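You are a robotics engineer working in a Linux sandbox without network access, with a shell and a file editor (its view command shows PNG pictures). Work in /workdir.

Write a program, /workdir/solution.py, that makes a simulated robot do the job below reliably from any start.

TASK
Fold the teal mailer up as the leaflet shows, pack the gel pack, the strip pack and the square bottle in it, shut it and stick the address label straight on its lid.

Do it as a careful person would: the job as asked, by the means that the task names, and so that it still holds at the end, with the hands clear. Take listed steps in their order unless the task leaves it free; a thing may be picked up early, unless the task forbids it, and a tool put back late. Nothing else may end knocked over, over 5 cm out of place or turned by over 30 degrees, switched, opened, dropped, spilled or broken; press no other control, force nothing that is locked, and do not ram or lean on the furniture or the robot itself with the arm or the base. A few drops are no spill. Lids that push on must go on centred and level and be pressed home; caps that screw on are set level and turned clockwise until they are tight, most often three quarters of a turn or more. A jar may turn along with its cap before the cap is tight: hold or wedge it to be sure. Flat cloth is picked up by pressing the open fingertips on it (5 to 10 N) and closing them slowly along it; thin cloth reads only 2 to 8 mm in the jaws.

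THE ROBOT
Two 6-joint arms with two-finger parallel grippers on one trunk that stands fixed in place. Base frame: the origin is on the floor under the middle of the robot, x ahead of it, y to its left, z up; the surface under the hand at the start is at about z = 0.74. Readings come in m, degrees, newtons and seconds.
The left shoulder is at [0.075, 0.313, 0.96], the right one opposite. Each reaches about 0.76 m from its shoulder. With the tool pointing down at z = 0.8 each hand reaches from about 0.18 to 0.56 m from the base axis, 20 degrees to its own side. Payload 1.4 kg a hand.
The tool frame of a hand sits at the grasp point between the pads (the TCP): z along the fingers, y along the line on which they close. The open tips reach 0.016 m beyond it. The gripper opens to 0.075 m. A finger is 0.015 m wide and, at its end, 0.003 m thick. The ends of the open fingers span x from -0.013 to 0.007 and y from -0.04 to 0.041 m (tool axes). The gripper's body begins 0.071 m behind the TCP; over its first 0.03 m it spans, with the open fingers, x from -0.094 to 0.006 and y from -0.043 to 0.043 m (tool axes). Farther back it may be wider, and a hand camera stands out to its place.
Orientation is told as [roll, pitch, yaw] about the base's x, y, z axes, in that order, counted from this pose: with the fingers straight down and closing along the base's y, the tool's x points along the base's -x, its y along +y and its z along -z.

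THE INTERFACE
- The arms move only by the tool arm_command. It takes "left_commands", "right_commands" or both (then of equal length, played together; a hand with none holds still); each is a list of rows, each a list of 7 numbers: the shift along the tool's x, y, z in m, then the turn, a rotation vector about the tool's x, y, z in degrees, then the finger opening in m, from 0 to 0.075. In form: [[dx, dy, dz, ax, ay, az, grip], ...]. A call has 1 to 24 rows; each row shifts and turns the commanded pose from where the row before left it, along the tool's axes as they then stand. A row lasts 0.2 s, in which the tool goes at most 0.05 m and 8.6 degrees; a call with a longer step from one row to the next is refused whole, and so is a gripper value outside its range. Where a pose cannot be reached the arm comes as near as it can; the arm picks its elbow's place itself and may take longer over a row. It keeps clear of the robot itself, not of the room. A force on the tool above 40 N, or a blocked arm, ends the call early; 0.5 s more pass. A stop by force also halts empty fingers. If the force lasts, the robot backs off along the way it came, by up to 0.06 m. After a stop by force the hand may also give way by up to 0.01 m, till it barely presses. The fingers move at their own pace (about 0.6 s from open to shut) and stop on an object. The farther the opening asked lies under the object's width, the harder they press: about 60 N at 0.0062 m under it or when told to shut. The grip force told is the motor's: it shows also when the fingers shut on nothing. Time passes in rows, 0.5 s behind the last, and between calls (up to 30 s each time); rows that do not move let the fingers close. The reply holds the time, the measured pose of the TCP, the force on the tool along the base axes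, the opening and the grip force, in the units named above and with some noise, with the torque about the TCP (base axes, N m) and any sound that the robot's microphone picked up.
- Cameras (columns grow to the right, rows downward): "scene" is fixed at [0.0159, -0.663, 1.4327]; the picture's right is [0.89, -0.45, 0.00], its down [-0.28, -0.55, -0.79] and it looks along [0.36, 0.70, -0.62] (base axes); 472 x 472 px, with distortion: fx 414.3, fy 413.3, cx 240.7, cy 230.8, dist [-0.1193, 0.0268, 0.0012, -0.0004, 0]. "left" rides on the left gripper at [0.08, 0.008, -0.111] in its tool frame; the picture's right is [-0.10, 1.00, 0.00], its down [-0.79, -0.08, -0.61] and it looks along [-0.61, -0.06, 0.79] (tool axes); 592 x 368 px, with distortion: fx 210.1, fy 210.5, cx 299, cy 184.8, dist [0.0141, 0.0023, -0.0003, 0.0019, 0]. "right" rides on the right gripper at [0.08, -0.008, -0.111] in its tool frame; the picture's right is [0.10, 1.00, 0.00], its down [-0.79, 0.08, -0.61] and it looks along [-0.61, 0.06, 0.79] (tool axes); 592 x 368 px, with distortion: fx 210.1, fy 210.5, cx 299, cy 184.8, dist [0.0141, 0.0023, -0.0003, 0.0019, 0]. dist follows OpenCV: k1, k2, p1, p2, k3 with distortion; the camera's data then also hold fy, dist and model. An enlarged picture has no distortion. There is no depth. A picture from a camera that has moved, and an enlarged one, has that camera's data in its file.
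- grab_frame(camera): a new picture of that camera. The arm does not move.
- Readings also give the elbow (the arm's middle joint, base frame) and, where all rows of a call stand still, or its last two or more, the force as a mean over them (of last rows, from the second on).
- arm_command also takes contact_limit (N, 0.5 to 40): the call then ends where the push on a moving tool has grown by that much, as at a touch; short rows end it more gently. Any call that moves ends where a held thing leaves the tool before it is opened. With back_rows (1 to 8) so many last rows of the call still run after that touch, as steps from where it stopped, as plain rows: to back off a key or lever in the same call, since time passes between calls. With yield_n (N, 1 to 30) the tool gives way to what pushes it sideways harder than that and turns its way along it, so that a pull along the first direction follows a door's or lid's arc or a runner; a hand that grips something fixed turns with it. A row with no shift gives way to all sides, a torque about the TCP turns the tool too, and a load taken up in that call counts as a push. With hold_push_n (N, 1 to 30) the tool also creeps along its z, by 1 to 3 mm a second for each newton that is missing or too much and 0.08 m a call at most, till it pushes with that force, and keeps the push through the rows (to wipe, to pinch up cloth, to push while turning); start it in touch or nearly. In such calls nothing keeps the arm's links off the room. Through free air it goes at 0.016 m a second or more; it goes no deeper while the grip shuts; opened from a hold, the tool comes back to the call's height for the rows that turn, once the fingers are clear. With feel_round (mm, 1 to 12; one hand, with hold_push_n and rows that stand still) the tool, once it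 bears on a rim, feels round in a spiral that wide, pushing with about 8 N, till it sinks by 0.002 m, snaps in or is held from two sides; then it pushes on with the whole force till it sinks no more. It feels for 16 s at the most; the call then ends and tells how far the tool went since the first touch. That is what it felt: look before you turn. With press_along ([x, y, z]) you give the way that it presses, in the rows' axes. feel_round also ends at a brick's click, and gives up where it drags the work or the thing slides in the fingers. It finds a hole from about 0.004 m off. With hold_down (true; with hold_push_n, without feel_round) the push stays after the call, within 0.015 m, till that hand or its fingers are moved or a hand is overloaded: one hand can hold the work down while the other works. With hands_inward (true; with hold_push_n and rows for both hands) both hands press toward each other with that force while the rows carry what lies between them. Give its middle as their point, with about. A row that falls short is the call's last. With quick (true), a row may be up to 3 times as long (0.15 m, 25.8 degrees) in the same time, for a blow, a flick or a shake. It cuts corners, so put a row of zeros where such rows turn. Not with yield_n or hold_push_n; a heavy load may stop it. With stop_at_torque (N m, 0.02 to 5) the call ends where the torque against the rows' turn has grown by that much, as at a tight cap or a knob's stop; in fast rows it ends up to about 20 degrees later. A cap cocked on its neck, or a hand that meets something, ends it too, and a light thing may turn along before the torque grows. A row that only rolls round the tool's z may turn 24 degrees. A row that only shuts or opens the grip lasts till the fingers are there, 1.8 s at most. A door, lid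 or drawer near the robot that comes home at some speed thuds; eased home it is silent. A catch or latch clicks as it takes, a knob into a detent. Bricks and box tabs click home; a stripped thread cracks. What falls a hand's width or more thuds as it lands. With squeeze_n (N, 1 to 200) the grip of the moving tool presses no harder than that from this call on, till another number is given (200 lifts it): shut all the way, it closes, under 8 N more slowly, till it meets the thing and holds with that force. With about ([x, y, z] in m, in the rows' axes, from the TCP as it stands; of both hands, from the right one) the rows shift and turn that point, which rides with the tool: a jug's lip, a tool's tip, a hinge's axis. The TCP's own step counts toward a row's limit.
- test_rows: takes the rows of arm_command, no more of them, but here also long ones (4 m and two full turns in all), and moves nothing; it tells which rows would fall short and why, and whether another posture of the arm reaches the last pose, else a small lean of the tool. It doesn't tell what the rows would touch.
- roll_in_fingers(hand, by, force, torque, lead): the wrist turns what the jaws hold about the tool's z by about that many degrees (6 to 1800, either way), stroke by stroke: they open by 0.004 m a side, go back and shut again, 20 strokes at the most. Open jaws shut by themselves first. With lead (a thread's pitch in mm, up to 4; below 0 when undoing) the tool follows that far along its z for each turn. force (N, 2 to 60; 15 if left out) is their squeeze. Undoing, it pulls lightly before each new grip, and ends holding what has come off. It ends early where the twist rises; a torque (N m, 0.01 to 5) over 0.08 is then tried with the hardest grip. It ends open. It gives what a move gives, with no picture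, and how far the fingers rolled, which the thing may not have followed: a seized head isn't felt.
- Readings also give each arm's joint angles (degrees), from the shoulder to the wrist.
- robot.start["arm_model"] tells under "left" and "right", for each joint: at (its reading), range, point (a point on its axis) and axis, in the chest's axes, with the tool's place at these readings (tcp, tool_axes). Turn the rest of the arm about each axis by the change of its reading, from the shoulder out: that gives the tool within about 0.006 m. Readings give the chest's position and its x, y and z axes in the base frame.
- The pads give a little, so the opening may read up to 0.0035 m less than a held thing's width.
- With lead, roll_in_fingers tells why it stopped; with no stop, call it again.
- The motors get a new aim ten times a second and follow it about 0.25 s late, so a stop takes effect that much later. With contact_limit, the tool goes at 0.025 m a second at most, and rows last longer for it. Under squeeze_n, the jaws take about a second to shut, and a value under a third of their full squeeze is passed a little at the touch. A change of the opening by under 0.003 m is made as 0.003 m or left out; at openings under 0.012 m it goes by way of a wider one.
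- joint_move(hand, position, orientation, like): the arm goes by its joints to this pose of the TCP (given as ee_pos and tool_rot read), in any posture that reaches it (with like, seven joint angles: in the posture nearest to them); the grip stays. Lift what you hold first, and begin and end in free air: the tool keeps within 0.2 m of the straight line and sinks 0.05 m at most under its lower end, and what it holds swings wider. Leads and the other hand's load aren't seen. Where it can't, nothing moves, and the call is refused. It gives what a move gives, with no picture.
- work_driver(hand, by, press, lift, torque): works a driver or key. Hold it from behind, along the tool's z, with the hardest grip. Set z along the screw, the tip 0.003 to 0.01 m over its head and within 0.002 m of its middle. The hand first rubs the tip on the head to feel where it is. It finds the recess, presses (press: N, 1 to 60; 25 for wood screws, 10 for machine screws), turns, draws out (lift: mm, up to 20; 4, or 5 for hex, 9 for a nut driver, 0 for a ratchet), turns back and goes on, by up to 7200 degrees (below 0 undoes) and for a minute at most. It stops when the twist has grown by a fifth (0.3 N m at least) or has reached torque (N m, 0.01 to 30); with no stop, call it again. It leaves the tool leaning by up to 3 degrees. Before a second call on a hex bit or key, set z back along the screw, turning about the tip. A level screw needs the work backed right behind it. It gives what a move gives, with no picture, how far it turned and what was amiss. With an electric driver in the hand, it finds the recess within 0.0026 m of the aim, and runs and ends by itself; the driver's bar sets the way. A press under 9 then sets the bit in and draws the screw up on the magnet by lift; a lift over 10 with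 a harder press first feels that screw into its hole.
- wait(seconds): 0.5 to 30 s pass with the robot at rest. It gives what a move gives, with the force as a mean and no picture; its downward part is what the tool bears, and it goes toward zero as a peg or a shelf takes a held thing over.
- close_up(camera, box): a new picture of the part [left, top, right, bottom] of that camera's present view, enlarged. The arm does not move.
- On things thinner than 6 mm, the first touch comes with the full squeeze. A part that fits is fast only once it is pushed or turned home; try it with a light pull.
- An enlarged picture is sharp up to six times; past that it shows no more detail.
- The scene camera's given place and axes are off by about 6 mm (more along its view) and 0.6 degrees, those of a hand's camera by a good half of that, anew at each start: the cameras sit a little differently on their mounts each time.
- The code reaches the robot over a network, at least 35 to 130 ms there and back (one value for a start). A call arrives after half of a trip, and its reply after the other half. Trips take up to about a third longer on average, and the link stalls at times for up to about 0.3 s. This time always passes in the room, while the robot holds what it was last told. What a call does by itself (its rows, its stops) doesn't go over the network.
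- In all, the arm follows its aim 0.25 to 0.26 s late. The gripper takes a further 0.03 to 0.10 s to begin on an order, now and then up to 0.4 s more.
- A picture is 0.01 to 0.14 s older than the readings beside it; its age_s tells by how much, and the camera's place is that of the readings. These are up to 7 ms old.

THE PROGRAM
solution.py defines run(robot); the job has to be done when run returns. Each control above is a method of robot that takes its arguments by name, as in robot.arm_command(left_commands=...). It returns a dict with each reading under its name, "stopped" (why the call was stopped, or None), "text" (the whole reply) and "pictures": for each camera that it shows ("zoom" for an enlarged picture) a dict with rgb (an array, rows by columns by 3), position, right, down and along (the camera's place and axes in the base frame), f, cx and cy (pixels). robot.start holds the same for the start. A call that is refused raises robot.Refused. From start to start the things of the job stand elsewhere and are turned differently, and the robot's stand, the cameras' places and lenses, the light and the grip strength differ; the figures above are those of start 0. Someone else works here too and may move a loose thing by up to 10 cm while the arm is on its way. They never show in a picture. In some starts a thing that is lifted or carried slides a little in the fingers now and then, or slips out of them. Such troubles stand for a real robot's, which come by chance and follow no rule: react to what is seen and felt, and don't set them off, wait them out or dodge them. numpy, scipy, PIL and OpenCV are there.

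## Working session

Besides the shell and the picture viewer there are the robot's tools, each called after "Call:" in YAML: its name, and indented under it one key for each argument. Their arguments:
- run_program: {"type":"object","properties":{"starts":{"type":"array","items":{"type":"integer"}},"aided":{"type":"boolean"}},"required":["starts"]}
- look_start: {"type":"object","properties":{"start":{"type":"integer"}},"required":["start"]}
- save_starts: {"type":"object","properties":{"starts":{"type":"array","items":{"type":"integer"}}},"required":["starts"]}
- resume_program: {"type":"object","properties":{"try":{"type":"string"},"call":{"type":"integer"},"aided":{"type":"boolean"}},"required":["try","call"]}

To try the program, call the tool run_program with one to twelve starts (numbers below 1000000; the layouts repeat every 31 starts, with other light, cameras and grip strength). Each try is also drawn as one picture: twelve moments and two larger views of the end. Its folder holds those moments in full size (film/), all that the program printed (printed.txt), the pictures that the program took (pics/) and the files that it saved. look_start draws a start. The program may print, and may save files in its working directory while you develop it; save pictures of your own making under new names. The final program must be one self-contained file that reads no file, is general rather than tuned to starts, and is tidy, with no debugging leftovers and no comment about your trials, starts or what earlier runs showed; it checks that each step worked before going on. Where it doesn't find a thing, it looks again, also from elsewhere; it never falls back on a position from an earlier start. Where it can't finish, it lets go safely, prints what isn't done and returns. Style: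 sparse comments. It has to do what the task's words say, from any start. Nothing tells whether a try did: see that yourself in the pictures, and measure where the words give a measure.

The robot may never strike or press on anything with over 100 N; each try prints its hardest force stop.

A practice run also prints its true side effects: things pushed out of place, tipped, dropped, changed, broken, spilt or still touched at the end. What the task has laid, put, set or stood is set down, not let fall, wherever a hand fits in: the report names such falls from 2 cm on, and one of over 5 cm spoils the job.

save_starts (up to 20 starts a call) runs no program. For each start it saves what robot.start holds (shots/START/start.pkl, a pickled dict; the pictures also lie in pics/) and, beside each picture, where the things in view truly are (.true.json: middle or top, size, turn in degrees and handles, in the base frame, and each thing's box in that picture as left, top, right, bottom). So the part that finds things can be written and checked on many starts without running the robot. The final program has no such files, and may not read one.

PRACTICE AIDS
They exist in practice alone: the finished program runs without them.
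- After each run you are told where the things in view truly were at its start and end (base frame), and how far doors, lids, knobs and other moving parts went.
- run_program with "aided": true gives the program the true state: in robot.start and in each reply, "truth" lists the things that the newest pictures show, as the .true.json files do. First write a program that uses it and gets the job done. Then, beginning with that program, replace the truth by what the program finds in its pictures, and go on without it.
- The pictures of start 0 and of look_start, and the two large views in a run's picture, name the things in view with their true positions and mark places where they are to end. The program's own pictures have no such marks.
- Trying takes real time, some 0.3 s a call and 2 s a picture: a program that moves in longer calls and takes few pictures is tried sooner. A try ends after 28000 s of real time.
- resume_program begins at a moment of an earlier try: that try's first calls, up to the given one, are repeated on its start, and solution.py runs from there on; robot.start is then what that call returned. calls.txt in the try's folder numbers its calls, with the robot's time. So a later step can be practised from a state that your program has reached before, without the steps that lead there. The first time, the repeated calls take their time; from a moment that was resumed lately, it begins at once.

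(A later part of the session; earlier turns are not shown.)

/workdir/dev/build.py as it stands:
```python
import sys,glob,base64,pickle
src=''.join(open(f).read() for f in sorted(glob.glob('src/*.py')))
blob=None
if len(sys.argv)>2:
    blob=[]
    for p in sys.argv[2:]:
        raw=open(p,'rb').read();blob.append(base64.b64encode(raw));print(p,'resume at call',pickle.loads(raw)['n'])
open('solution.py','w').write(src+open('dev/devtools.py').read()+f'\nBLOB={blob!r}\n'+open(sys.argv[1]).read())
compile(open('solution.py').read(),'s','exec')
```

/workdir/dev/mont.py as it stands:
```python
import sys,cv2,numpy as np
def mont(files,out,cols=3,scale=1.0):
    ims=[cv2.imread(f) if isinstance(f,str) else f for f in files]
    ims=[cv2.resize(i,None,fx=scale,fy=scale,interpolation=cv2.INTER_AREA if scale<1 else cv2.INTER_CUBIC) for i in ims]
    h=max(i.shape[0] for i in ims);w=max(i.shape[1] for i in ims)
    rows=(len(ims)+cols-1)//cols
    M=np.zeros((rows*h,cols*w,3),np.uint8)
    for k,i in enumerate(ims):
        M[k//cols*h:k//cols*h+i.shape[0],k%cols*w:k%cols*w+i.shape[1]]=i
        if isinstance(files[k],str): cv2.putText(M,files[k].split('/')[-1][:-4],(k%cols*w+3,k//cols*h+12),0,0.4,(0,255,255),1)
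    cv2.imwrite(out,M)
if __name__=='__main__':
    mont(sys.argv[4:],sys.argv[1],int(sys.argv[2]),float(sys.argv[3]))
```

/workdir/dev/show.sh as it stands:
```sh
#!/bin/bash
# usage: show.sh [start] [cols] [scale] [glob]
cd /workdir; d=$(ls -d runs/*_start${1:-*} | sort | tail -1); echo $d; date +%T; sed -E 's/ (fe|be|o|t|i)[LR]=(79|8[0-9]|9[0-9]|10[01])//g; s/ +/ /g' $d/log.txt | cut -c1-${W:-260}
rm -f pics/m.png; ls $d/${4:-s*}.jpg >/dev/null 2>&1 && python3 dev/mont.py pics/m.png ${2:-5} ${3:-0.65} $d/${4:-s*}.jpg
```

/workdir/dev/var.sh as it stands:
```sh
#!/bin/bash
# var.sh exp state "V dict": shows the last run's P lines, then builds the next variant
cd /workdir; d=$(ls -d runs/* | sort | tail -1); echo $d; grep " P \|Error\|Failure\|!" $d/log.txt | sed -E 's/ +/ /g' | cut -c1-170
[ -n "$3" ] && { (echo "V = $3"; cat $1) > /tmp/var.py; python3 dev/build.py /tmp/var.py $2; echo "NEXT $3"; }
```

Call:
resume_program:
  try: "110_start170"
  call: 32
  aided: true

```text
start 170: the program ran to its end; ended at 61 s after 12 calls; force stops 0; side effects: wj label is still touched; picture: runs/114_start170/film.png
truly, at the start (base frame, m): teal mailer middle [0.474, 0.003, 0.741], turned -87.0 degrees; gel pack middle [0.664, 0.285, 0.748], turned 114.0 degrees; teal mailer inside top [0.478, 0.003, 0.743], turned -87.0 degrees; strip pack middle [0.473, 0.314, 0.748], turned -19.0 degrees; square bottle middle [0.421, 0.43, 0.755], turned -115.0 degrees; address label middle [0.517, -0.391, 0.815], turned -56.0 degrees; teal mailer front wall middle [0.392, 0.0, 0.741], turned to 0.0 degrees (shut 90.0, open 0.0); teal mailer right front ear middle [0.398, -0.119, 0.741], turned to -0.0 degrees (shut 90.0, open 0.0); teal mailer left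 front ear middle [0.388, 0.118, 0.741], turned to -0.0 degrees (shut 90.0, open 0.0); teal mailer right outer wall middle [0.48, -0.124, 0.741], turned to -0.0 degrees (shut 90.0, open 0.0); teal mailer right wall top middle [0.481, -0.156, 0.741], turned to 0.0 degrees (shut 90.0, open 0.0); teal mailer right inner wall middle [0.483, -0.188, 0.741], turned to 0.0 degrees (shut 90.0, open 0.0); teal mailer left outer wall middle [0.469, 0.131, 0.741], turned to -0.0 degrees (shut 90.0, open 0.0); teal mailer left wall top middle [0.467, 0.163, 0.741], turned to 0.0 degrees (shut 90.0, open 0.0); teal mailer back wall middle [0.557, 0.007, 0.741], turned to -0.0 degrees (shut 90.0, open 0.0); teal mailer right back ear middle [0.561, -0.112, 0.741], turned to 0.0 degrees (shut 90.0, open 0.0)
truly, at the end (base frame, m): teal mailer middle [0.474, 0.003, 0.741], turned -87.0 degrees; gel pack middle [0.664, 0.285, 0.748], turned 114.0 degrees; teal mailer inside top [0.478, 0.003, 0.743], turned -87.0 degrees; strip pack middle [0.473, 0.314, 0.748], turned -19.0 degrees; square bottle middle [0.421, 0.43, 0.755], turned -115.0 degrees; address label middle [0.517, -0.384, 0.83], turned -55.0 degrees; label feeder middle [0.548, -0.37, 0.777], turned -55.0 degrees; teal mailer right inner wall middle [0.483, -0.188, 0.741], turned to 0.0 degrees (shut 90.0, open 0.0); teal mailer right wall top middle [0.481, -0.156, 0.741], turned to 0.0 degrees (shut 90.0, open 0.0); teal mailer left front ear middle [0.388, 0.118, 0.741], turned to -0.0 degrees (shut 90.0, open 0.0); teal mailer left inner wall middle [0.466, 0.195, 0.741], turned to 0.0 degrees (shut 90.0, open 0.0); teal mailer left wall top middle [0.467, 0.163, 0.741], turned to 0.0 degrees (shut 90.0, open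 0.0); teal mailer right outer wall middle [0.48, -0.124, 0.741], turned to -0.0 degrees (shut 90.0, open 0.0); teal mailer left outer wall middle [0.469, 0.131, 0.741], turned to -0.0 degrees (shut 90.0, open 0.0); teal mailer right back ear middle [0.561, -0.112, 0.741], turned to 0.0 degrees (shut 90.0, open 0.0); teal mailer right front ear middle [0.398, -0.119, 0.741], turned to -0.0 degrees (shut 90.0, open 0.0)
truly, parts that move: teal mailer front wall turns from 90 (shut) to 0 (open) degrees: 0 at the start, 0 to 0 on the way, 0 at the end; teal mailer right front ear turns from 90 (shut) to 0 (open) degrees: -0 at the start, -0 to -0 on the way, -0 at the end; teal mailer left front ear turns from 90 (shut) to 0 (open) degrees: -0 at the start, -0 to -0 on the way, -0 at the end; teal mailer right outer wall turns from 90 (shut) to 0 (open) degrees: -0 at the start, -0 to -0 on the way, -0 at the end; teal mailer right wall top turns from 90 (shut) to 0 (open) degrees: 0 at the start, 0 to 0 on the way, 0 at the end; teal mailer right inner wall turns from 90 (shut) to 0 (open) degrees: 0 at the start, 0 to 0 on the way, 0 at the end; teal mailer left outer wall turns from 90 (shut) to 0 (open) degrees: -0 at the start, -0 to -0 on the way, -0 at the end; teal mailer left wall top turns from 90 (shut) to 0 (open) degrees: 0 at the start, 0 to 0 on the way, 0 at the end
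EXC
```

```bash
cd /workdir && dev/show.sh 170 4 0.55 > /dev/null; dev/var.sh exp/e68.py runs/110_start170/state_spotted.pkl "dict(at=(33,-37),path=[(45,(0,0)),(55,(3,1)),(55,(10,3)),(55,(17,5)),(55,(24,6)),(55,(31,8)),(55,(38,11)),(55,(45,16)),(55,(52,22))])"
```

```text
runs/114_start170
[4] P reached [ 29.5 -30.5 2.1] bend 32 F [ 0.3 0.6 -0.6] L [ 517. -391. 815.] -56.0 t0 Fd [ 548. -370. 777.] -56.0 t0
[6] P shut [ 30.2 -28.3 5.3] bend 32 F [ 0.6 1.1 -0.9] L [ 517. -390. 823.] -56.0 t0 Fd [ 548. -370. 777.] -55.0 t0
[8] P p0 [ 29.9 -25.7 10.8] bend 51 F [0.4 0.2 0.5] L [ 517. -388. 827.] -55.0 t0 Fd [ 548. -370. 777.] -55.0 t0
[10] P p1 [ 29.2 -22.8 13.3] bend 65 F [ 0.1 0.4 -0.9] L [ 517. -386. 829.] -55.0 t0 Fd [ 548. -370. 777.] -55.0 t0
[12] P p2 [ 27.6 -19. 15.6] bend 80 F [ 0.1 -0.2 -0. ] L [ 517. -384. 830.] -55.0 t0 Fd [ 548. -370. 777.] -55.0 t0
 raise Failure(f'the {self.name} arm cannot reach far enough')
<run_path>.Failure: the right arm cannot reach far enough
runs/110_start170/state_spotted.pkl resume at call 32
NEXT dict(at=(33,-37),path=[(45,(0,0)),(55,(3,1)),(55,(10,3)),(55,(17,5)),(55,(24,6)),(55,(31,8)),(55,(38,11)),(55,(45,16)),(55,(52,22))])
```

Call:
resume_program:
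  try: "110_start170"
  call: 32
  aided: true

```text
start 170: the program ran to its end; ended at 68 s after 24 calls; force stops 0; side effects: wj label is still touched; picture: runs/115_start170/film.png
truly, at the start (base frame, m): teal mailer middle [0.474, 0.003, 0.741], turned -87.0 degrees; gel pack middle [0.664, 0.285, 0.748], turned 114.0 degrees; teal mailer inside top [0.478, 0.003, 0.743], turned -87.0 degrees; strip pack middle [0.473, 0.314, 0.748], turned -19.0 degrees; square bottle middle [0.421, 0.43, 0.755], turned -115.0 degrees; address label middle [0.517, -0.391, 0.815], turned -56.0 degrees; teal mailer front wall middle [0.392, 0.0, 0.741], turned to 0.0 degrees (shut 90.0, open 0.0); teal mailer right front ear middle [0.398, -0.119, 0.741], turned to -0.0 degrees (shut 90.0, open 0.0); teal mailer left front ear middle [0.388, 0.118, 0.741], turned to -0.0 degrees (shut 90.0, open 0.0); teal mailer right outer wall middle [0.48, -0.124, 0.741], turned to -0.0 degrees (shut 90.0, open 0.0); teal mailer right wall top middle [0.481, -0.156, 0.741], turned to 0.0 degrees (shut 90.0, open 0.0); teal mailer right inner wall middle [0.483, -0.188, 0.741], turned to 0.0 degrees (shut 90.0, open 0.0); teal mailer left outer wall middle [0.469, 0.131, 0.741], turned to -0.0 degrees (shut 90.0, open 0.0); teal mailer left wall top middle [0.467, 0.163, 0.741], turned to 0.0 degrees (shut 90.0, open 0.0); teal mailer back wall middle [0.557, 0.007, 0.741], turned to -0.0 degrees (shut 90.0, open 0.0); teal mailer right back ear middle [0.561, -0.112, 0.741], turned to 0.0 degrees (shut 90.0, open 0.0)
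truly, at the end (base frame, m): teal mailer middle [0.474, 0.003, 0.741], turned -87.0 degrees; gel pack middle [0.664, 0.285, 0.748], turned 114.0 degrees; teal mailer inside top [0.478, 0.003, 0.743], turned -87.0 degrees; strip pack middle [0.473, 0.314, 0.748], turned -19.0 degrees; square bottle middle [0.421, 0.43, 0.755], turned -115.0 degrees; address label middle [0.517, -0.386, 0.829], turned -55.0 degrees; label feeder middle [0.548, -0.37, 0.777], turned -55.0 degrees; teal mailer right inner wall middle [0.483, -0.188, 0.741], turned to 0.0 degrees (shut 90.0, open 0.0); teal mailer right wall top middle [0.481, -0.156, 0.741], turned to 0.0 degrees (shut 90.0, open 0.0); teal mailer left front ear middle [0.388, 0.118, 0.741], turned to -0.0 degrees (shut 90.0, open 0.0); teal mailer left inner wall middle [0.466, 0.195, 0.741], turned to 0.0 degrees (shut 90.0, open 0.0); teal mailer left wall top middle [0.467, 0.163, 0.741], turned to 0.0 degrees (shut 90.0, open 0.0); teal mailer left outer wall middle [0.469, 0.131, 0.741], turned to -0.0 degrees (shut 90.0, open 0.0); teal mailer right outer wall middle [0.48, -0.124, 0.741], turned to -0.0 degrees (shut 90.0, open 0.0); teal mailer right back ear middle [0.561, -0.112, 0.741], turned to 0.0 degrees (shut 90.0, open 0.0); teal mailer right front ear middle [0.398, -0.119, 0.741], turned to -0.0 degrees (shut 90.0, open 0.0)
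truly, parts that move: teal mailer front wall turns from 90 (shut) to 0 (open) degrees: 0 at the start, 0 to 0 on the way, 0 at the end; teal mailer right front ear turns from 90 (shut) to 0 (open) degrees: -0 at the start, -0 to -0 on the way, -0 at the end; teal mailer left front ear turns from 90 (shut) to 0 (open) degrees: -0 at the start, -0 to -0 on the way, -0 at the end; teal mailer right outer wall turns from 90 (shut) to 0 (open) degrees: -0 at the start, -0 to -0 on the way, -0 at the end; teal mailer right wall top turns from 90 (shut) to 0 (open) degrees: 0 at the start, 0 to 0 on the way, 0 at the end; teal mailer right inner wall turns from 90 (shut) to 0 (open) degrees: 0 at the start, 0 to 0 on the way, 0 at the end; teal mailer left outer wall turns from 90 (shut) to 0 (open) degrees: -0 at the start, -0 to -0 on the way, -0 at the end; teal mailer left wall top turns from 90 (shut) to 0 (open) degrees: 0 at the start, 0 to 0 on the way, 0 at the end
```

```bash
cd /workdir && dev/var.sh
```

```text
runs/115_start170
[4] P reached [ 29.2 -36.4 -0.9] bend 32 F [-0.3 -0.3 -0.4] L [ 517. -391. 815.] -56.0 t0 Fd [ 548. -370. 777.] -56.0 t0
[6] P shut [ 29.3 -33.5 8.2] bend 31 F [ 0. 0.2 -1.1] L [ 517. -390. 823.] -55.0 t0 Fd [ 548. -370. 777.] -55.0 t0
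[8] P p0 [ 28.5 -30.6 13.9] bend 45 F [ 0.2 -0.3 0.1] L [ 517. -389. 826.] -55.0 t0 Fd [ 548. -370. 777.] -55.0 t0
[10] P p1 [ 28. -27.5 16.5] bend 56 F [0.3 0.7 0.3] L [ 517. -388. 828.] -55.0 t0 Fd [ 548. -370. 777.] -55.0 t0
[12] P p2 [ 27.5 -26.1 16.8] bend 57 F [ 0.4 2.6 -0. ] L [ 517. -388. 828.] -55.0 t0 Fd [ 548. -370. 777.] -55.0 t0
[14] P p3 [ 27.3 -25.3 17.3] bend 58 F [ 0.6 4.3 -0. ] L [ 517. -387. 828.] -55.0 t0 Fd [ 548. -370. 777.] -55.0 t0
[16] P p4 [ 26.9 -24.2 17.3] bend 59 F [ 0.5 5.6 -0.3] L [ 517. -387. 828.] -55.0 t0 Fd [ 548. -370. 777.] -55.0 t0
[18] P p5 [ 26.8 -23.5 17.6] bend 60 F [ 0.3 6.9 -0.6] L [ 517. -387. 828.] -55.0 t0 Fd [ 548. -370. 777.] -55.0 t0
[20] P p6 [ 26.8 -22.5 18. ] bend 61 F [ 0.4 8.4 -0.7] L [ 517. -387. 828.] -55.0 t0 Fd [ 548. -370. 777.] -55.0 t0
[22] P p7 [ 26.5 -21.8 18.4] bend 62 F [ 0.1 9. -0.3] L [ 517. -387. 829.] -55.0 t0 Fd [ 548. -370. 777.] -55.0 t0
[24] P p8 [ 26.4 -20.6 19. ] bend 64 F [0.2 9.8 1.7] L [ 517. -386. 829.] -55.0 t0 Fd [ 548. -370. 777.] -55.0 t0
```

View /workdir/pics/m.png

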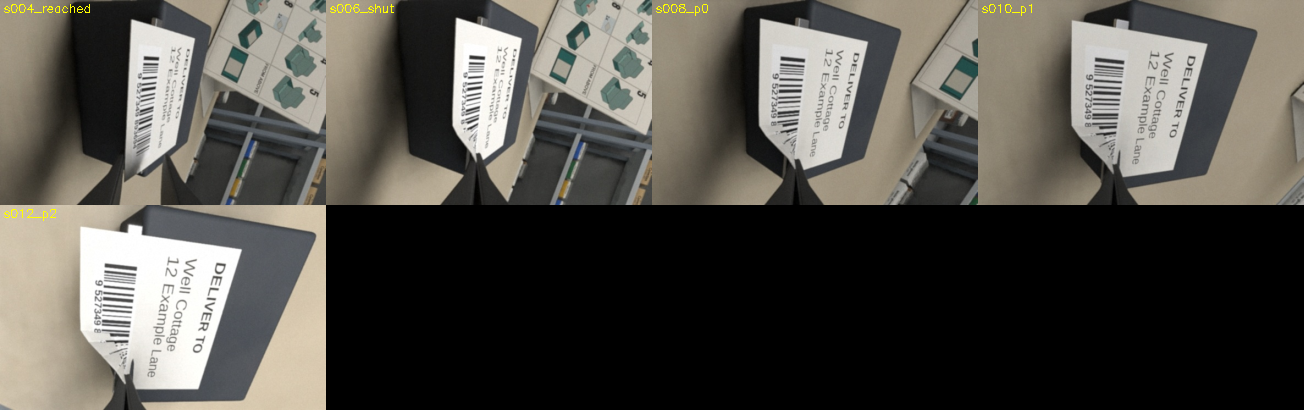

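```bash
cd /workdir; cat src/j_label.py
```

```text
# ---------------------------------------------------------------- the label
# Its frame: y runs from the edge that stands off the feeder to the top of the text.

LABEL_PLACE = flat(20, 0, 0, 58.5)
LABEL_CORNERS = np.array([(46, -46, 0), (46, 46, 0), (-46, 46, 0), (-46, -46, 0)], float)
DIAGONAL, ACROSS = unit((-1, 1, 0)), unit((1, 1, 0))
SHUT_BOX = np.vstack([block((-99.8, 99.8), (-55.5, 55.5), (0,)), block((-99.8, 99.8), (-52.5, 55.5), (59.5,))])


def along_outline(corners, count=14):
    return np.vstack([np.linspace(a, b, count + 2)[1:-1] for a, b in zip(corners, np.roll(corners, -1, 0))])


def filled(mask):
    """The largest part of a mask, without its holes."""
    out = np.zeros(mask.shape, 'u1')
    contours = cv2.findContours(mask.astype('u1'), cv2.RETR_EXTERNAL, cv2.CHAIN_APPROX_NONE)[0]
    return cv2.drawContours(out, sorted(contours, key=cv2.contourArea)[-1:], -1, 1, -1)


def label_pixels(shot, expected):
    """The bright patch at and round the place where the label is expected."""
    core, near = (np.zeros(shot.light.shape, 'u1') for _ in range(2))
    for mask, scale in ((core, 0.7), (near, 1.7)):
        corners = apply(expected, LABEL_CORNERS * scale)
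        cv2.fillConvexPoly(mask, np.clip(shot.project(corners), -2000, 2000).astype('i4'), 1)
    white = shot.kinds['white'] & (shot.masked < 0.5)
    if (white & (core > 0)).sum() < 0.1 * core.sum() + 1:
        return core * 0
    bright = cv2.blur(shot.light, (3, 3)) > 0.8 * np.percentile(shot.light[white & (core > 0)], 70)
    patch = shot.kinds['white'] & morph(morph(bright, cv2.MORPH_OPEN, 2), cv2.MORPH_CLOSE, 17) & (near > 0)
    count, parts = cv2.connectedComponents(morph(patch, cv2.MORPH_OPEN, 13).astype('u1'))
    return filled(parts == 1 + np.bincount(parts[core > 0], minlength=count + 1)[1:].argmax())


def fit_outline(views, outline, spread, least_shown=0.5):
    """Values that lay an outline on the masks' borders in the views (shot, mask, hidden), and the share that agrees."""
    fields = [cv2.blur(cv2.distanceTransform(1 - mask, cv2.DIST_L2, 5) - cv2.distanceTransform(mask, cv2.DIST_L2, 5), (3, 3))
              for _, mask, _ in views]

    def misses(u):
        points = outline(u * spread)
        return np.concatenate([sample(field, shot.project(points)) * apply(inv(shot.T), points)[:, 2] / shot.picture['f']
                               for (shot, _, _), field in zip(views, fields)])

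    u = np.zeros(len(spread))
    for reach in (16, 12, 8, 6, 4, 3, 2, 1.5, 1.5):
        shown = np.concatenate([shot.within(uv) & (sample(hidden, uv) < 0.5)
                                for shot, _, hidden in views for uv in [shot.project(outline(u * spread))]])
        r, J = misses(u), slopes(misses, u)
        w = shown / (1 + (r / reach) ** 2) ** 2 / reach ** 2
        u = u - np.linalg.solve(np.eye(len(u)) + J.T @ (J * w[:, None]), u + J.T @ (w * r))
    return u * spread, (abs(misses(u))[shown] < 2).sum() / max(shown.sum(), least_shown * len(shown))


def drooping(points, along, across):
    """Points of the label where it hangs from its first corner."""
    return points - Z * (along * (points @ DIAGONAL / 130 + 0.5) ** 2 + across * (points @ ACROSS / 65) ** 2)[:, None]


class Corner:
    """A pinch on the right corner of the label's free edge."""
    AT, SLOPE = vec(33, -31, 0), 27

    def __init__(self, flip, slant, bend):
        self.bend = bend
        self.ahead = vec(-sin(slant), cos(slant), 0)
        self.local = pose(self.AT, np.c_[np.cross(flip * Z, self.ahead), flip * Z, self.ahead])

    def lifting(self, label, bend, shift, grip=0):
        """The corner bent up, and moved along and off the label."""
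        return Aim(label @ pose((0, *shift)) @ about(self.AT + Y * 16, X * -bend) @ self.local, grip, touch=(LABEL,))

    def reaching(self, label, back):
        """The open fingers level with the label's free edge."""
        aim = self.lifting(label, self.bend, (-16 * (1 - cos(self.bend)), -16 * sin(self.bend) + 3), 28)
        aim.T = shifted(aim.T, label[:3, :3] @ self.ahead * -back)
        return aim

    def tugging(self, label, force):
        """The corner pulled up and a little outward, the way in which the feeder neither tips nor slides easily."""
        return Aim(bent(-1, self.lifting(label, 55, (2, 1)).T, label[:3, :3] @ vec(0, -0.37, 0.93) * force), 0, touch=(LABEL,))

    def leaving(self, label):
        return [self.lifting(label, bend, shift) for bend, shift in ((50, (0, 75)), (40, (25, 120)))]

    def over(self, lid, height):
        """The held label's pose, with the pinch this high over its place and the drooping top edge level."""
        return shifted(lid, Z * height) @ about(self.AT, X * -self.SLOPE) @ about(self.AT, Y * 5)


class Labeller(Packer):
    # Over the lid: the left fingertips' x, y and height, and the hand's yaw and lean.
    VIEWS = (20, 0, 170, 90, 22), (-90, 10, 150, 70, 25)
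    LAID = 9

    def on_lid(self, x, y, z, yaw, lean, toward=0, press=0):
        return Aim(self.sight.place @ hand((x, y, z), yaw, lean, toward), 0, -Z * press, touch=NAMES)

    def box_in(self, shot):
        """Where the shut mailer stands by one picture, and the share of its outline that agrees."""
        place = self.sight.place
        rim = along_outline(SHUT_BOX[cv2.convexHull(shot.project(apply(place, SHUT_BOX)).astype('f4'), returnPoints=False)[:, 0]])
        hidden = np.maximum(shot.masked, morph(shot.label, cv2.MORPH_DILATE, 9))
        mask = filled(morph(shot.card + shot.label > 0, cv2.MORPH_CLOSE, 13))
        values, share = fit_outline([(shot, mask, hidden)], lambda v: apply(place @ flat(*v), rim), vec(8, 8, 4, 1.5), 0.25)
        return place @ flat(*values), share

    def watch(self, label):
        """Two pictures of the shut mailer from above; each camera's pose is put right by the mailer's outline."""
        def viewing(*values):
            return [{self.left: self.on_lid(*values)}]

        shots, places = [], []
        for view in self.VIEWS:
            self.travel(self.left, self.plan_scenes(viewing, view, (20, 15, 20, 20, 15))[0][self.left], rest=2)
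            shot = self.sight.zoom('left', apply(self.sight.place, np.vstack([SHUT_BOX, SHUT_BOX * (0.8, 1, 2)])), 14)
            self.finder.sort_pixels(shot)
            keep_shots(self, 'watch', [shot])
            shot.label = label_pixels(shot, self.sight.place @ LABEL_PLACE if label is None else label)
            place, share = self.box_in(shot)
            log('box', share, (inv(self.sight.place) @ place)[:3, 3], bearing((inv(self.sight.place) @ place)[:, 0]))
            if share < 0.4:
                return None
            shots.append(shot)
            places.append(place)
        self.sight.expect_place(blend(*places, 0.5), 2)
        for shot, place in zip(shots, places):
            shot.T = self.sight.place @ inv(place) @ shot.T
        return shots

    def watch_box(self, label=None):
        for _ in range(3):
            shots = self.watch(label)
            if shots:
                return shots
            self.sight.expect_place(self.covering([self.sight.shoot('left'), self.sight.shoot('scene')]), 6)
        raise Failure('the mailer does not look shut')

    def lid_angle(self, shots):
        """The fold of the lid at which its print looks alike from both sides."""
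        def likeness(angle):
            points = apply(self.lid_frame(angle), block(np.arange(-92, -25, 0.7), np.arange(135, 210, 0.7), (-HALF,)))
            return np.corrcoef([sample(shot.light, shot.project(points)) for shot in shots])[0, 1]

        return max(range(60, 100), key=likeness)

    def press_lid(self, x, most):
        """Presses on the lid near its front edge, rocking a little, till it is down."""
        arm = self.right

        def pressing(yaw, lean, toward):
            return [{arm: self.on_lid(x, -34, z, yaw, lean, toward, press)} for z, press in ((115, 0), (85, 0), (59.5, 5))]

        above, near, down = (scene[arm] for scene in self.plan_scenes(pressing, (90, 12, 180), (60, 12, 60)))
        self.travel(arm, above, near)
        self.go(arm, down, speed=30, rest=2)
        for press in np.linspace(7, most, 3):
            if arm.at[2, 3] > TABLE + 62:
                self.go(arm, *[Aim(shifted(down.T, self.way(d)), 0, -Z * press * share) for d, share in (
                    (X * 9, 0.5), (X * -9, 1), (Y * 9, 0.5), (Y * -6, 1), (Y * 0, 1))], speed=40, rest=3)
                snap(self, 'repress', ('left',), arm=arm)
        self.go(arm, down, rest=10)
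        self.go(arm, near, above, speed=60)
        self.park(arm)

    def make_sure_shut(self):
        for x, most in ((0, 12), (-45, 15), (45, 18), (0, 22), (None, None)):
            angle = self.lid_angle(self.watch_box())
            log('lid', angle, ang('lid'))
            if angle > 90:
                return
            if x is None or angle < 68:
                raise Failure('the lid does not go down')
            self.park(self.left)
            self.press_lid(x, most)

    def label_in(self, shots, expected, spread):
        """The label's frame and corners as the pictures show them, or None."""
        def frame(v):
            return turned @ about(Corner.AT, v[3:6]) @ pose(v[:3])

        rim, views = along_outline(LABEL_CORNERS), [(shot, shot.label, shot.masked) for shot in shots]
        for angle in (0, -15, 15, -30, 30):
            turned = expected @ about(Corner.AT, Z * angle)
            values, share = fit_outline(views, lambda v: apply(frame(v), drooping(rim, *v[6:])), spread)
            log('label', angle, share, values)
            if share > 0.55:
                return frame(values), apply(frame(values), drooping(LABEL_CORNERS, *values[6:]))

    def spot_label(self):
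        arm = self.right
        for _ in range(3):
            old = self.places[LABEL]
            ahead = bearing(old[:3, 3] - (60, -300, 0))
            self.travel(arm, Aim(in_reach(arm, hand(old[:3, 3] + Z * 70, ahead, 8)), 75), rest=2)
            shots = [self.glance(arm)]
            keep_shots(self, 'feeder', shots)
            if not self.find(LABEL, shots, old):
                self.seek(arm, LABEL)
            elif np.linalg.norm((self.places[LABEL] - old)[:3, 3]) < 30:
                return self.places[LABEL]
        raise Failure('the label is not to be seen')

    def nudged(self, angle):
        return self.sight.place @ about(X * -140, Z * angle)

    def nudge(self, angle):
        """The open fingers push the shut mailer by its front edge, away from the robot and round to the left."""
        arm = self.left
        aims = [Aim(self.nudged(a) @ hand((15, y, z), 90), 75) for a, y, z in (
            (0, -90, 90), (0, -90, 44), *((a, -71, 44) for a in np.linspace(0, angle, 5)), (angle, -88, 44), (angle, -95, 95))]
        self.travel(arm, aims[0])
        self.go(arm, *aims[1:], speed=35)
        self.sight.expect_place(self.nudged(angle), 8)
        self.watch_box()
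        log('nudged', angle, err(self))
        self.park(arm)

    def pull_label(self, corner, label):
        arm = self.right
        self.travel(arm, corner.reaching(label, 45), rest=2)
        self.go(arm, corner.reaching(label, 0), speed=60, rest=2)
        snap(self, 'reached', ('right',), arm=arm)
        self.go(arm, corner.lifting(label, corner.bend, (0, -3)), rest=3)
        for force in (14, 19, 24, 30):
            self.go(arm, corner.tugging(label, 2), speed=40, spin=20, rest=1)
            self.go(arm, corner.tugging(label, force), speed=240, spin=42, rest=3)
            B = inv(label); self.sight.shoot('right'); t = SPY.truth['label feeder']; log('P', force, apply(B, arm.at[:3, 3]), apply(B, arm.goal[:3, 3]), 'lag', arm.lag, 'F', B[:3, :3] @ arm.force, t['centre'], t['yaw'], t['tilt'])
            if (arm.goal - arm.at)[2, 3] < 12:
                break
        else:
            self.go(arm, corner.lifting(label, corner.bend, (0, -3)), speed=40)
            self.let_go(arm, 28)
            raise Failure('the label does not come off its feeder')
        self.go(arm, *corner.leaving(label), speed=60, rest=2)
        snap(self, 'peeled', ('right',), arm=arm)

    def peel_label(self):
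        arm, label = self.right, self.spot_label()

        def labelling(flip, slant, bend, angle=0):
            corner = Corner(flip, slant, bend)
            laid = corner.over(self.nudged(abs(angle)) @ LABEL_PLACE, self.LAID) @ corner.local
            return [{arm: aim} for aim in (corner.reaching(label, 45), corner.reaching(label, 0), corner.tugging(label, 20),
                                           corner.leaving(label)[-1], Aim(shifted(laid, Z * 80), 0), Aim(laid, 0, touch=NAMES),
                                           Aim(backed(laid, 35), 12, touch=NAMES))]

        for _ in range(2):
            angle = abs(self.plan(labelling, (5, 32, 1), (32, 12, 27), SIGNS[1], strict=False)[-1])
            if angle > 3:
                self.nudge(min(angle + 4, 27))
                label = self.spot_label()
        corner = Corner(*self.plan(labelling, (5, 32), (32, 12), SIGNS[1]))
        self.pull_label(corner, label)
        hover = corner.over(self.sight.place @ LABEL_PLACE, 75) @ corner.local
        self.go(arm, *joint_line(arm, arm.goal, shifted(hover, Z * 45)), hover, speed=100, rest=2)
        return corner

    def lay_label(self, corner):
        """Brings the label's top edge over its place, sets it down there and lowers the rest; False if none is held."""
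        arm = self.right
        for left in range(5, -1, -1):
            held = arm.at @ inv(corner.local)
            seen = self.label_in(self.watch_box(held @ about(Corner.AT, ACROSS * -12)), held, vec(8, 8, 5, 10, 10, 10, 15, 8))
            if seen is None:
                return False
            (frame, corners), lid = seen, self.sight.place @ LABEL_PLACE
            edge, pivot = corners[1:3].mean(0), apply(lid, Y * 46)
            level = self.way(Y) * np.degrees(unit(corners[1] - corners[2])[2])
            # Lying flat, the label will be turned as its frame is twisted about the upright.
            *_, z, w = Rotation.from_matrix(lid[:3, :3].T @ turn(level) @ frame[:3, :3]).as_quat()
            twist = level + Z * (1.2 - wrap(2 * bearing((w, z))))
            start, pinch = pose(pivot - edge) @ about(edge, twist) @ arm.at, apply(inv(frame), arm.at[:3, 3])
            log('hover', apply(inv(lid), corners).ravel(), self.sight.place[:3, :3].T @ twist, pinch, label_truth(self))
            if not left or np.linalg.norm((pivot - edge)[:2]) < 2.5 and np.linalg.norm(twist) < 1.5 and edge[2] < pivot[2] + 18:
                break
            self.go(arm, shifted(start, Z * 11), speed=40, rest=2)
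        save(self, 'hover')
        self.go(arm, shifted(start, Z * 6), start, speed=15, rest=1)
        snap(self, 'touch', ('left',), arm=arm); log(label_truth(self))
        ends = [(x, np.hypot(46 - y, z), bearing((46 - y, z)))
                for x, y, z in (apply(inv(lid), start[:3, 3]), (pinch[0] - 0.7, pinch[1] + 1, self.LAID))]
        self.go(arm, *[pose(apply(lid, (x, 46 - r * cos(a), r * sin(a))), start) for x, r, a in np.linspace(*ends, 7)],
                speed=20, rest=2)
        snap(self, 'laid', ('left',), arm=arm); log(label_truth(self))
        return True

    def release_label(self):
        arm, helper = self.right, self.left

        def pinning(yaw, lean, toward):
            return [{helper: self.on_lid(10, 8, z, yaw, lean, toward, press)} for z, press in ((95, 0), (66, 0), (58.5, 7))]

        above, near, pinned = (scene[helper] for scene in self.plan_scenes(pinning, (60, 22, 20), (50, 15, 50)))
        self.travel(helper, above, near)
        self.go(helper, pinned.T, pinned, speed=25, rest=1)
        self.go(arm, Aim(shifted(arm.goal, Z * 4), 12), rest=3)
        snap(self, 'open', ('left',), arm=arm)
        self.go(arm, backed(arm.goal, 35), speed=40)
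        snap(self, 'out', ('left',), arm=arm); log(label_truth(self))
        self.go(arm, shifted(arm.goal, Z * 50))
        self.go(helper, pinned.T, above, speed=60)

    def smooth_label(self):
        """One hand holds the mailer down while the other strokes the label, from its middle outward."""
        arm, holder = self.right, self.left

        def stroking(lean, yaw, own_lean, toward):
            held = self.on_lid(-68, 0, 58.5, yaw, own_lean, toward, 11)
            return [{holder: held, arm: self.on_lid(x, y, 58.5, 90, lean, 180, 4)} for x, y in ((-20, 0), (60, 38), (60, -38))]

        lean, *stance = self.plan(stroking, (15, 70, 28, 0), (12, 40, 12, 40))
        held = stroking(lean, *stance)[0][holder]
        self.travel(holder, Aim(shifted(held.T, Z * 35), 0), shifted(held.T, Z * 8))
        self.go(holder, held.T, held, speed=30)
        middle = self.on_lid(20, 0, 58.5, 90, lean, 180).T
        self.travel(arm, Aim(shifted(middle, Z * 35), 0))
        for s in (1, -1):
            self.go(arm, shifted(middle, Z * 8), middle, speed=50)
            lanes = [(20 + 40 * x * (-1) ** k, s * 12.5 * k) for k in range(4) for x in (1, -1)]
            self.go(arm, *[self.on_lid(x, y, 58.5, 90, lean, 180, 4) for x, y in [(20, 0)] + lanes], speed=50)
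            snap(self, 'wiped', ('left',), arm=arm); log(label_truth(self))
            self.go(arm, arm.goal, shifted(arm.goal, Z * 25), speed=60)
        self.go(holder, held.T, shifted(held.T, Z * 35), speed=60)
        self.park(arm)

    def stick_label(self):
        for _ in range(3):
            if self.lay_label(self.peel_label()):
                break
            self.park(self.right)
        else:
            raise Failure('the label does not come off its feeder')
        self.release_label()
        self.smooth_label()
        shots = self.watch_box()
        self.park(self.left)
        place = self.sight.place @ LABEL_PLACE
        seen = self.label_in(shots, place, vec(6, 6, 1, 1, 1, 5, 1, 1))
        if seen is None:
            raise Failure('the label is not to be seen on the lid')
        offset, skew = np.linalg.norm((inv(place) @ seen[0])[:2, 3]), bearing((inv(place) @ seen[0])[:, 0])
        log('done', (inv(place) @ seen[0])[:3, 3], skew, self.lid_angle(shots), label_truth(self))
        if abs(skew) > 4 or offset > 8:
            raise Failure(f'the label sits {offset:.0f} mm and {abs(skew):.0f} degrees off its place')


# ---------------------------------------------------------------- the job

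class Job(Labeller):
    def stand_down(self):
        """Sets down what is carried, opens both hands and draws them back."""
        if self.carried:
            with suppress(Failure, self.robot.Refused):
                self.put_back(*self.carried)
        for arm in (self.left, self.right):
            with suppress(Failure, self.robot.Refused):
                self.go(arm, Aim(arm.at), Aim(arm.at, min(75, max(36, arm.width + 10))), rest=2, squeeze_n=200)
        for arm in (self.left, self.right):
            with suppress(Failure, self.robot.Refused):
                self.go(arm, in_reach(arm, backed(arm.goal, 70)), speed=80)
                self.park(arm)

    def work(self):
        steps = [('find the things', self.survey), ('make room', self.make_room), ('fold the front wall', self.fold_front),
                 ('fold the back wall', self.fold_back), ('fold the side walls', self.fold_sides), ('pack', self.fill),
                 ('fold the lid in', self.close), ('see that it is shut', self.make_sure_shut),
                 ('stick the label straight', self.stick_label)]
        for k, (_, step) in enumerate(steps):
            try:
                step()
                save(self, step.__name__)
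            except (Failure, self.robot.Refused) as trouble:
                log(traceback.format_exc())
                print(f'Stopped: {trouble}. Not done: {", ".join(name for name, _ in steps[k:])}.')
                return self.stand_down()
        print('The mailer is folded, packed, shut and labelled.')


def run(robot):
    Job(robot).work()
```

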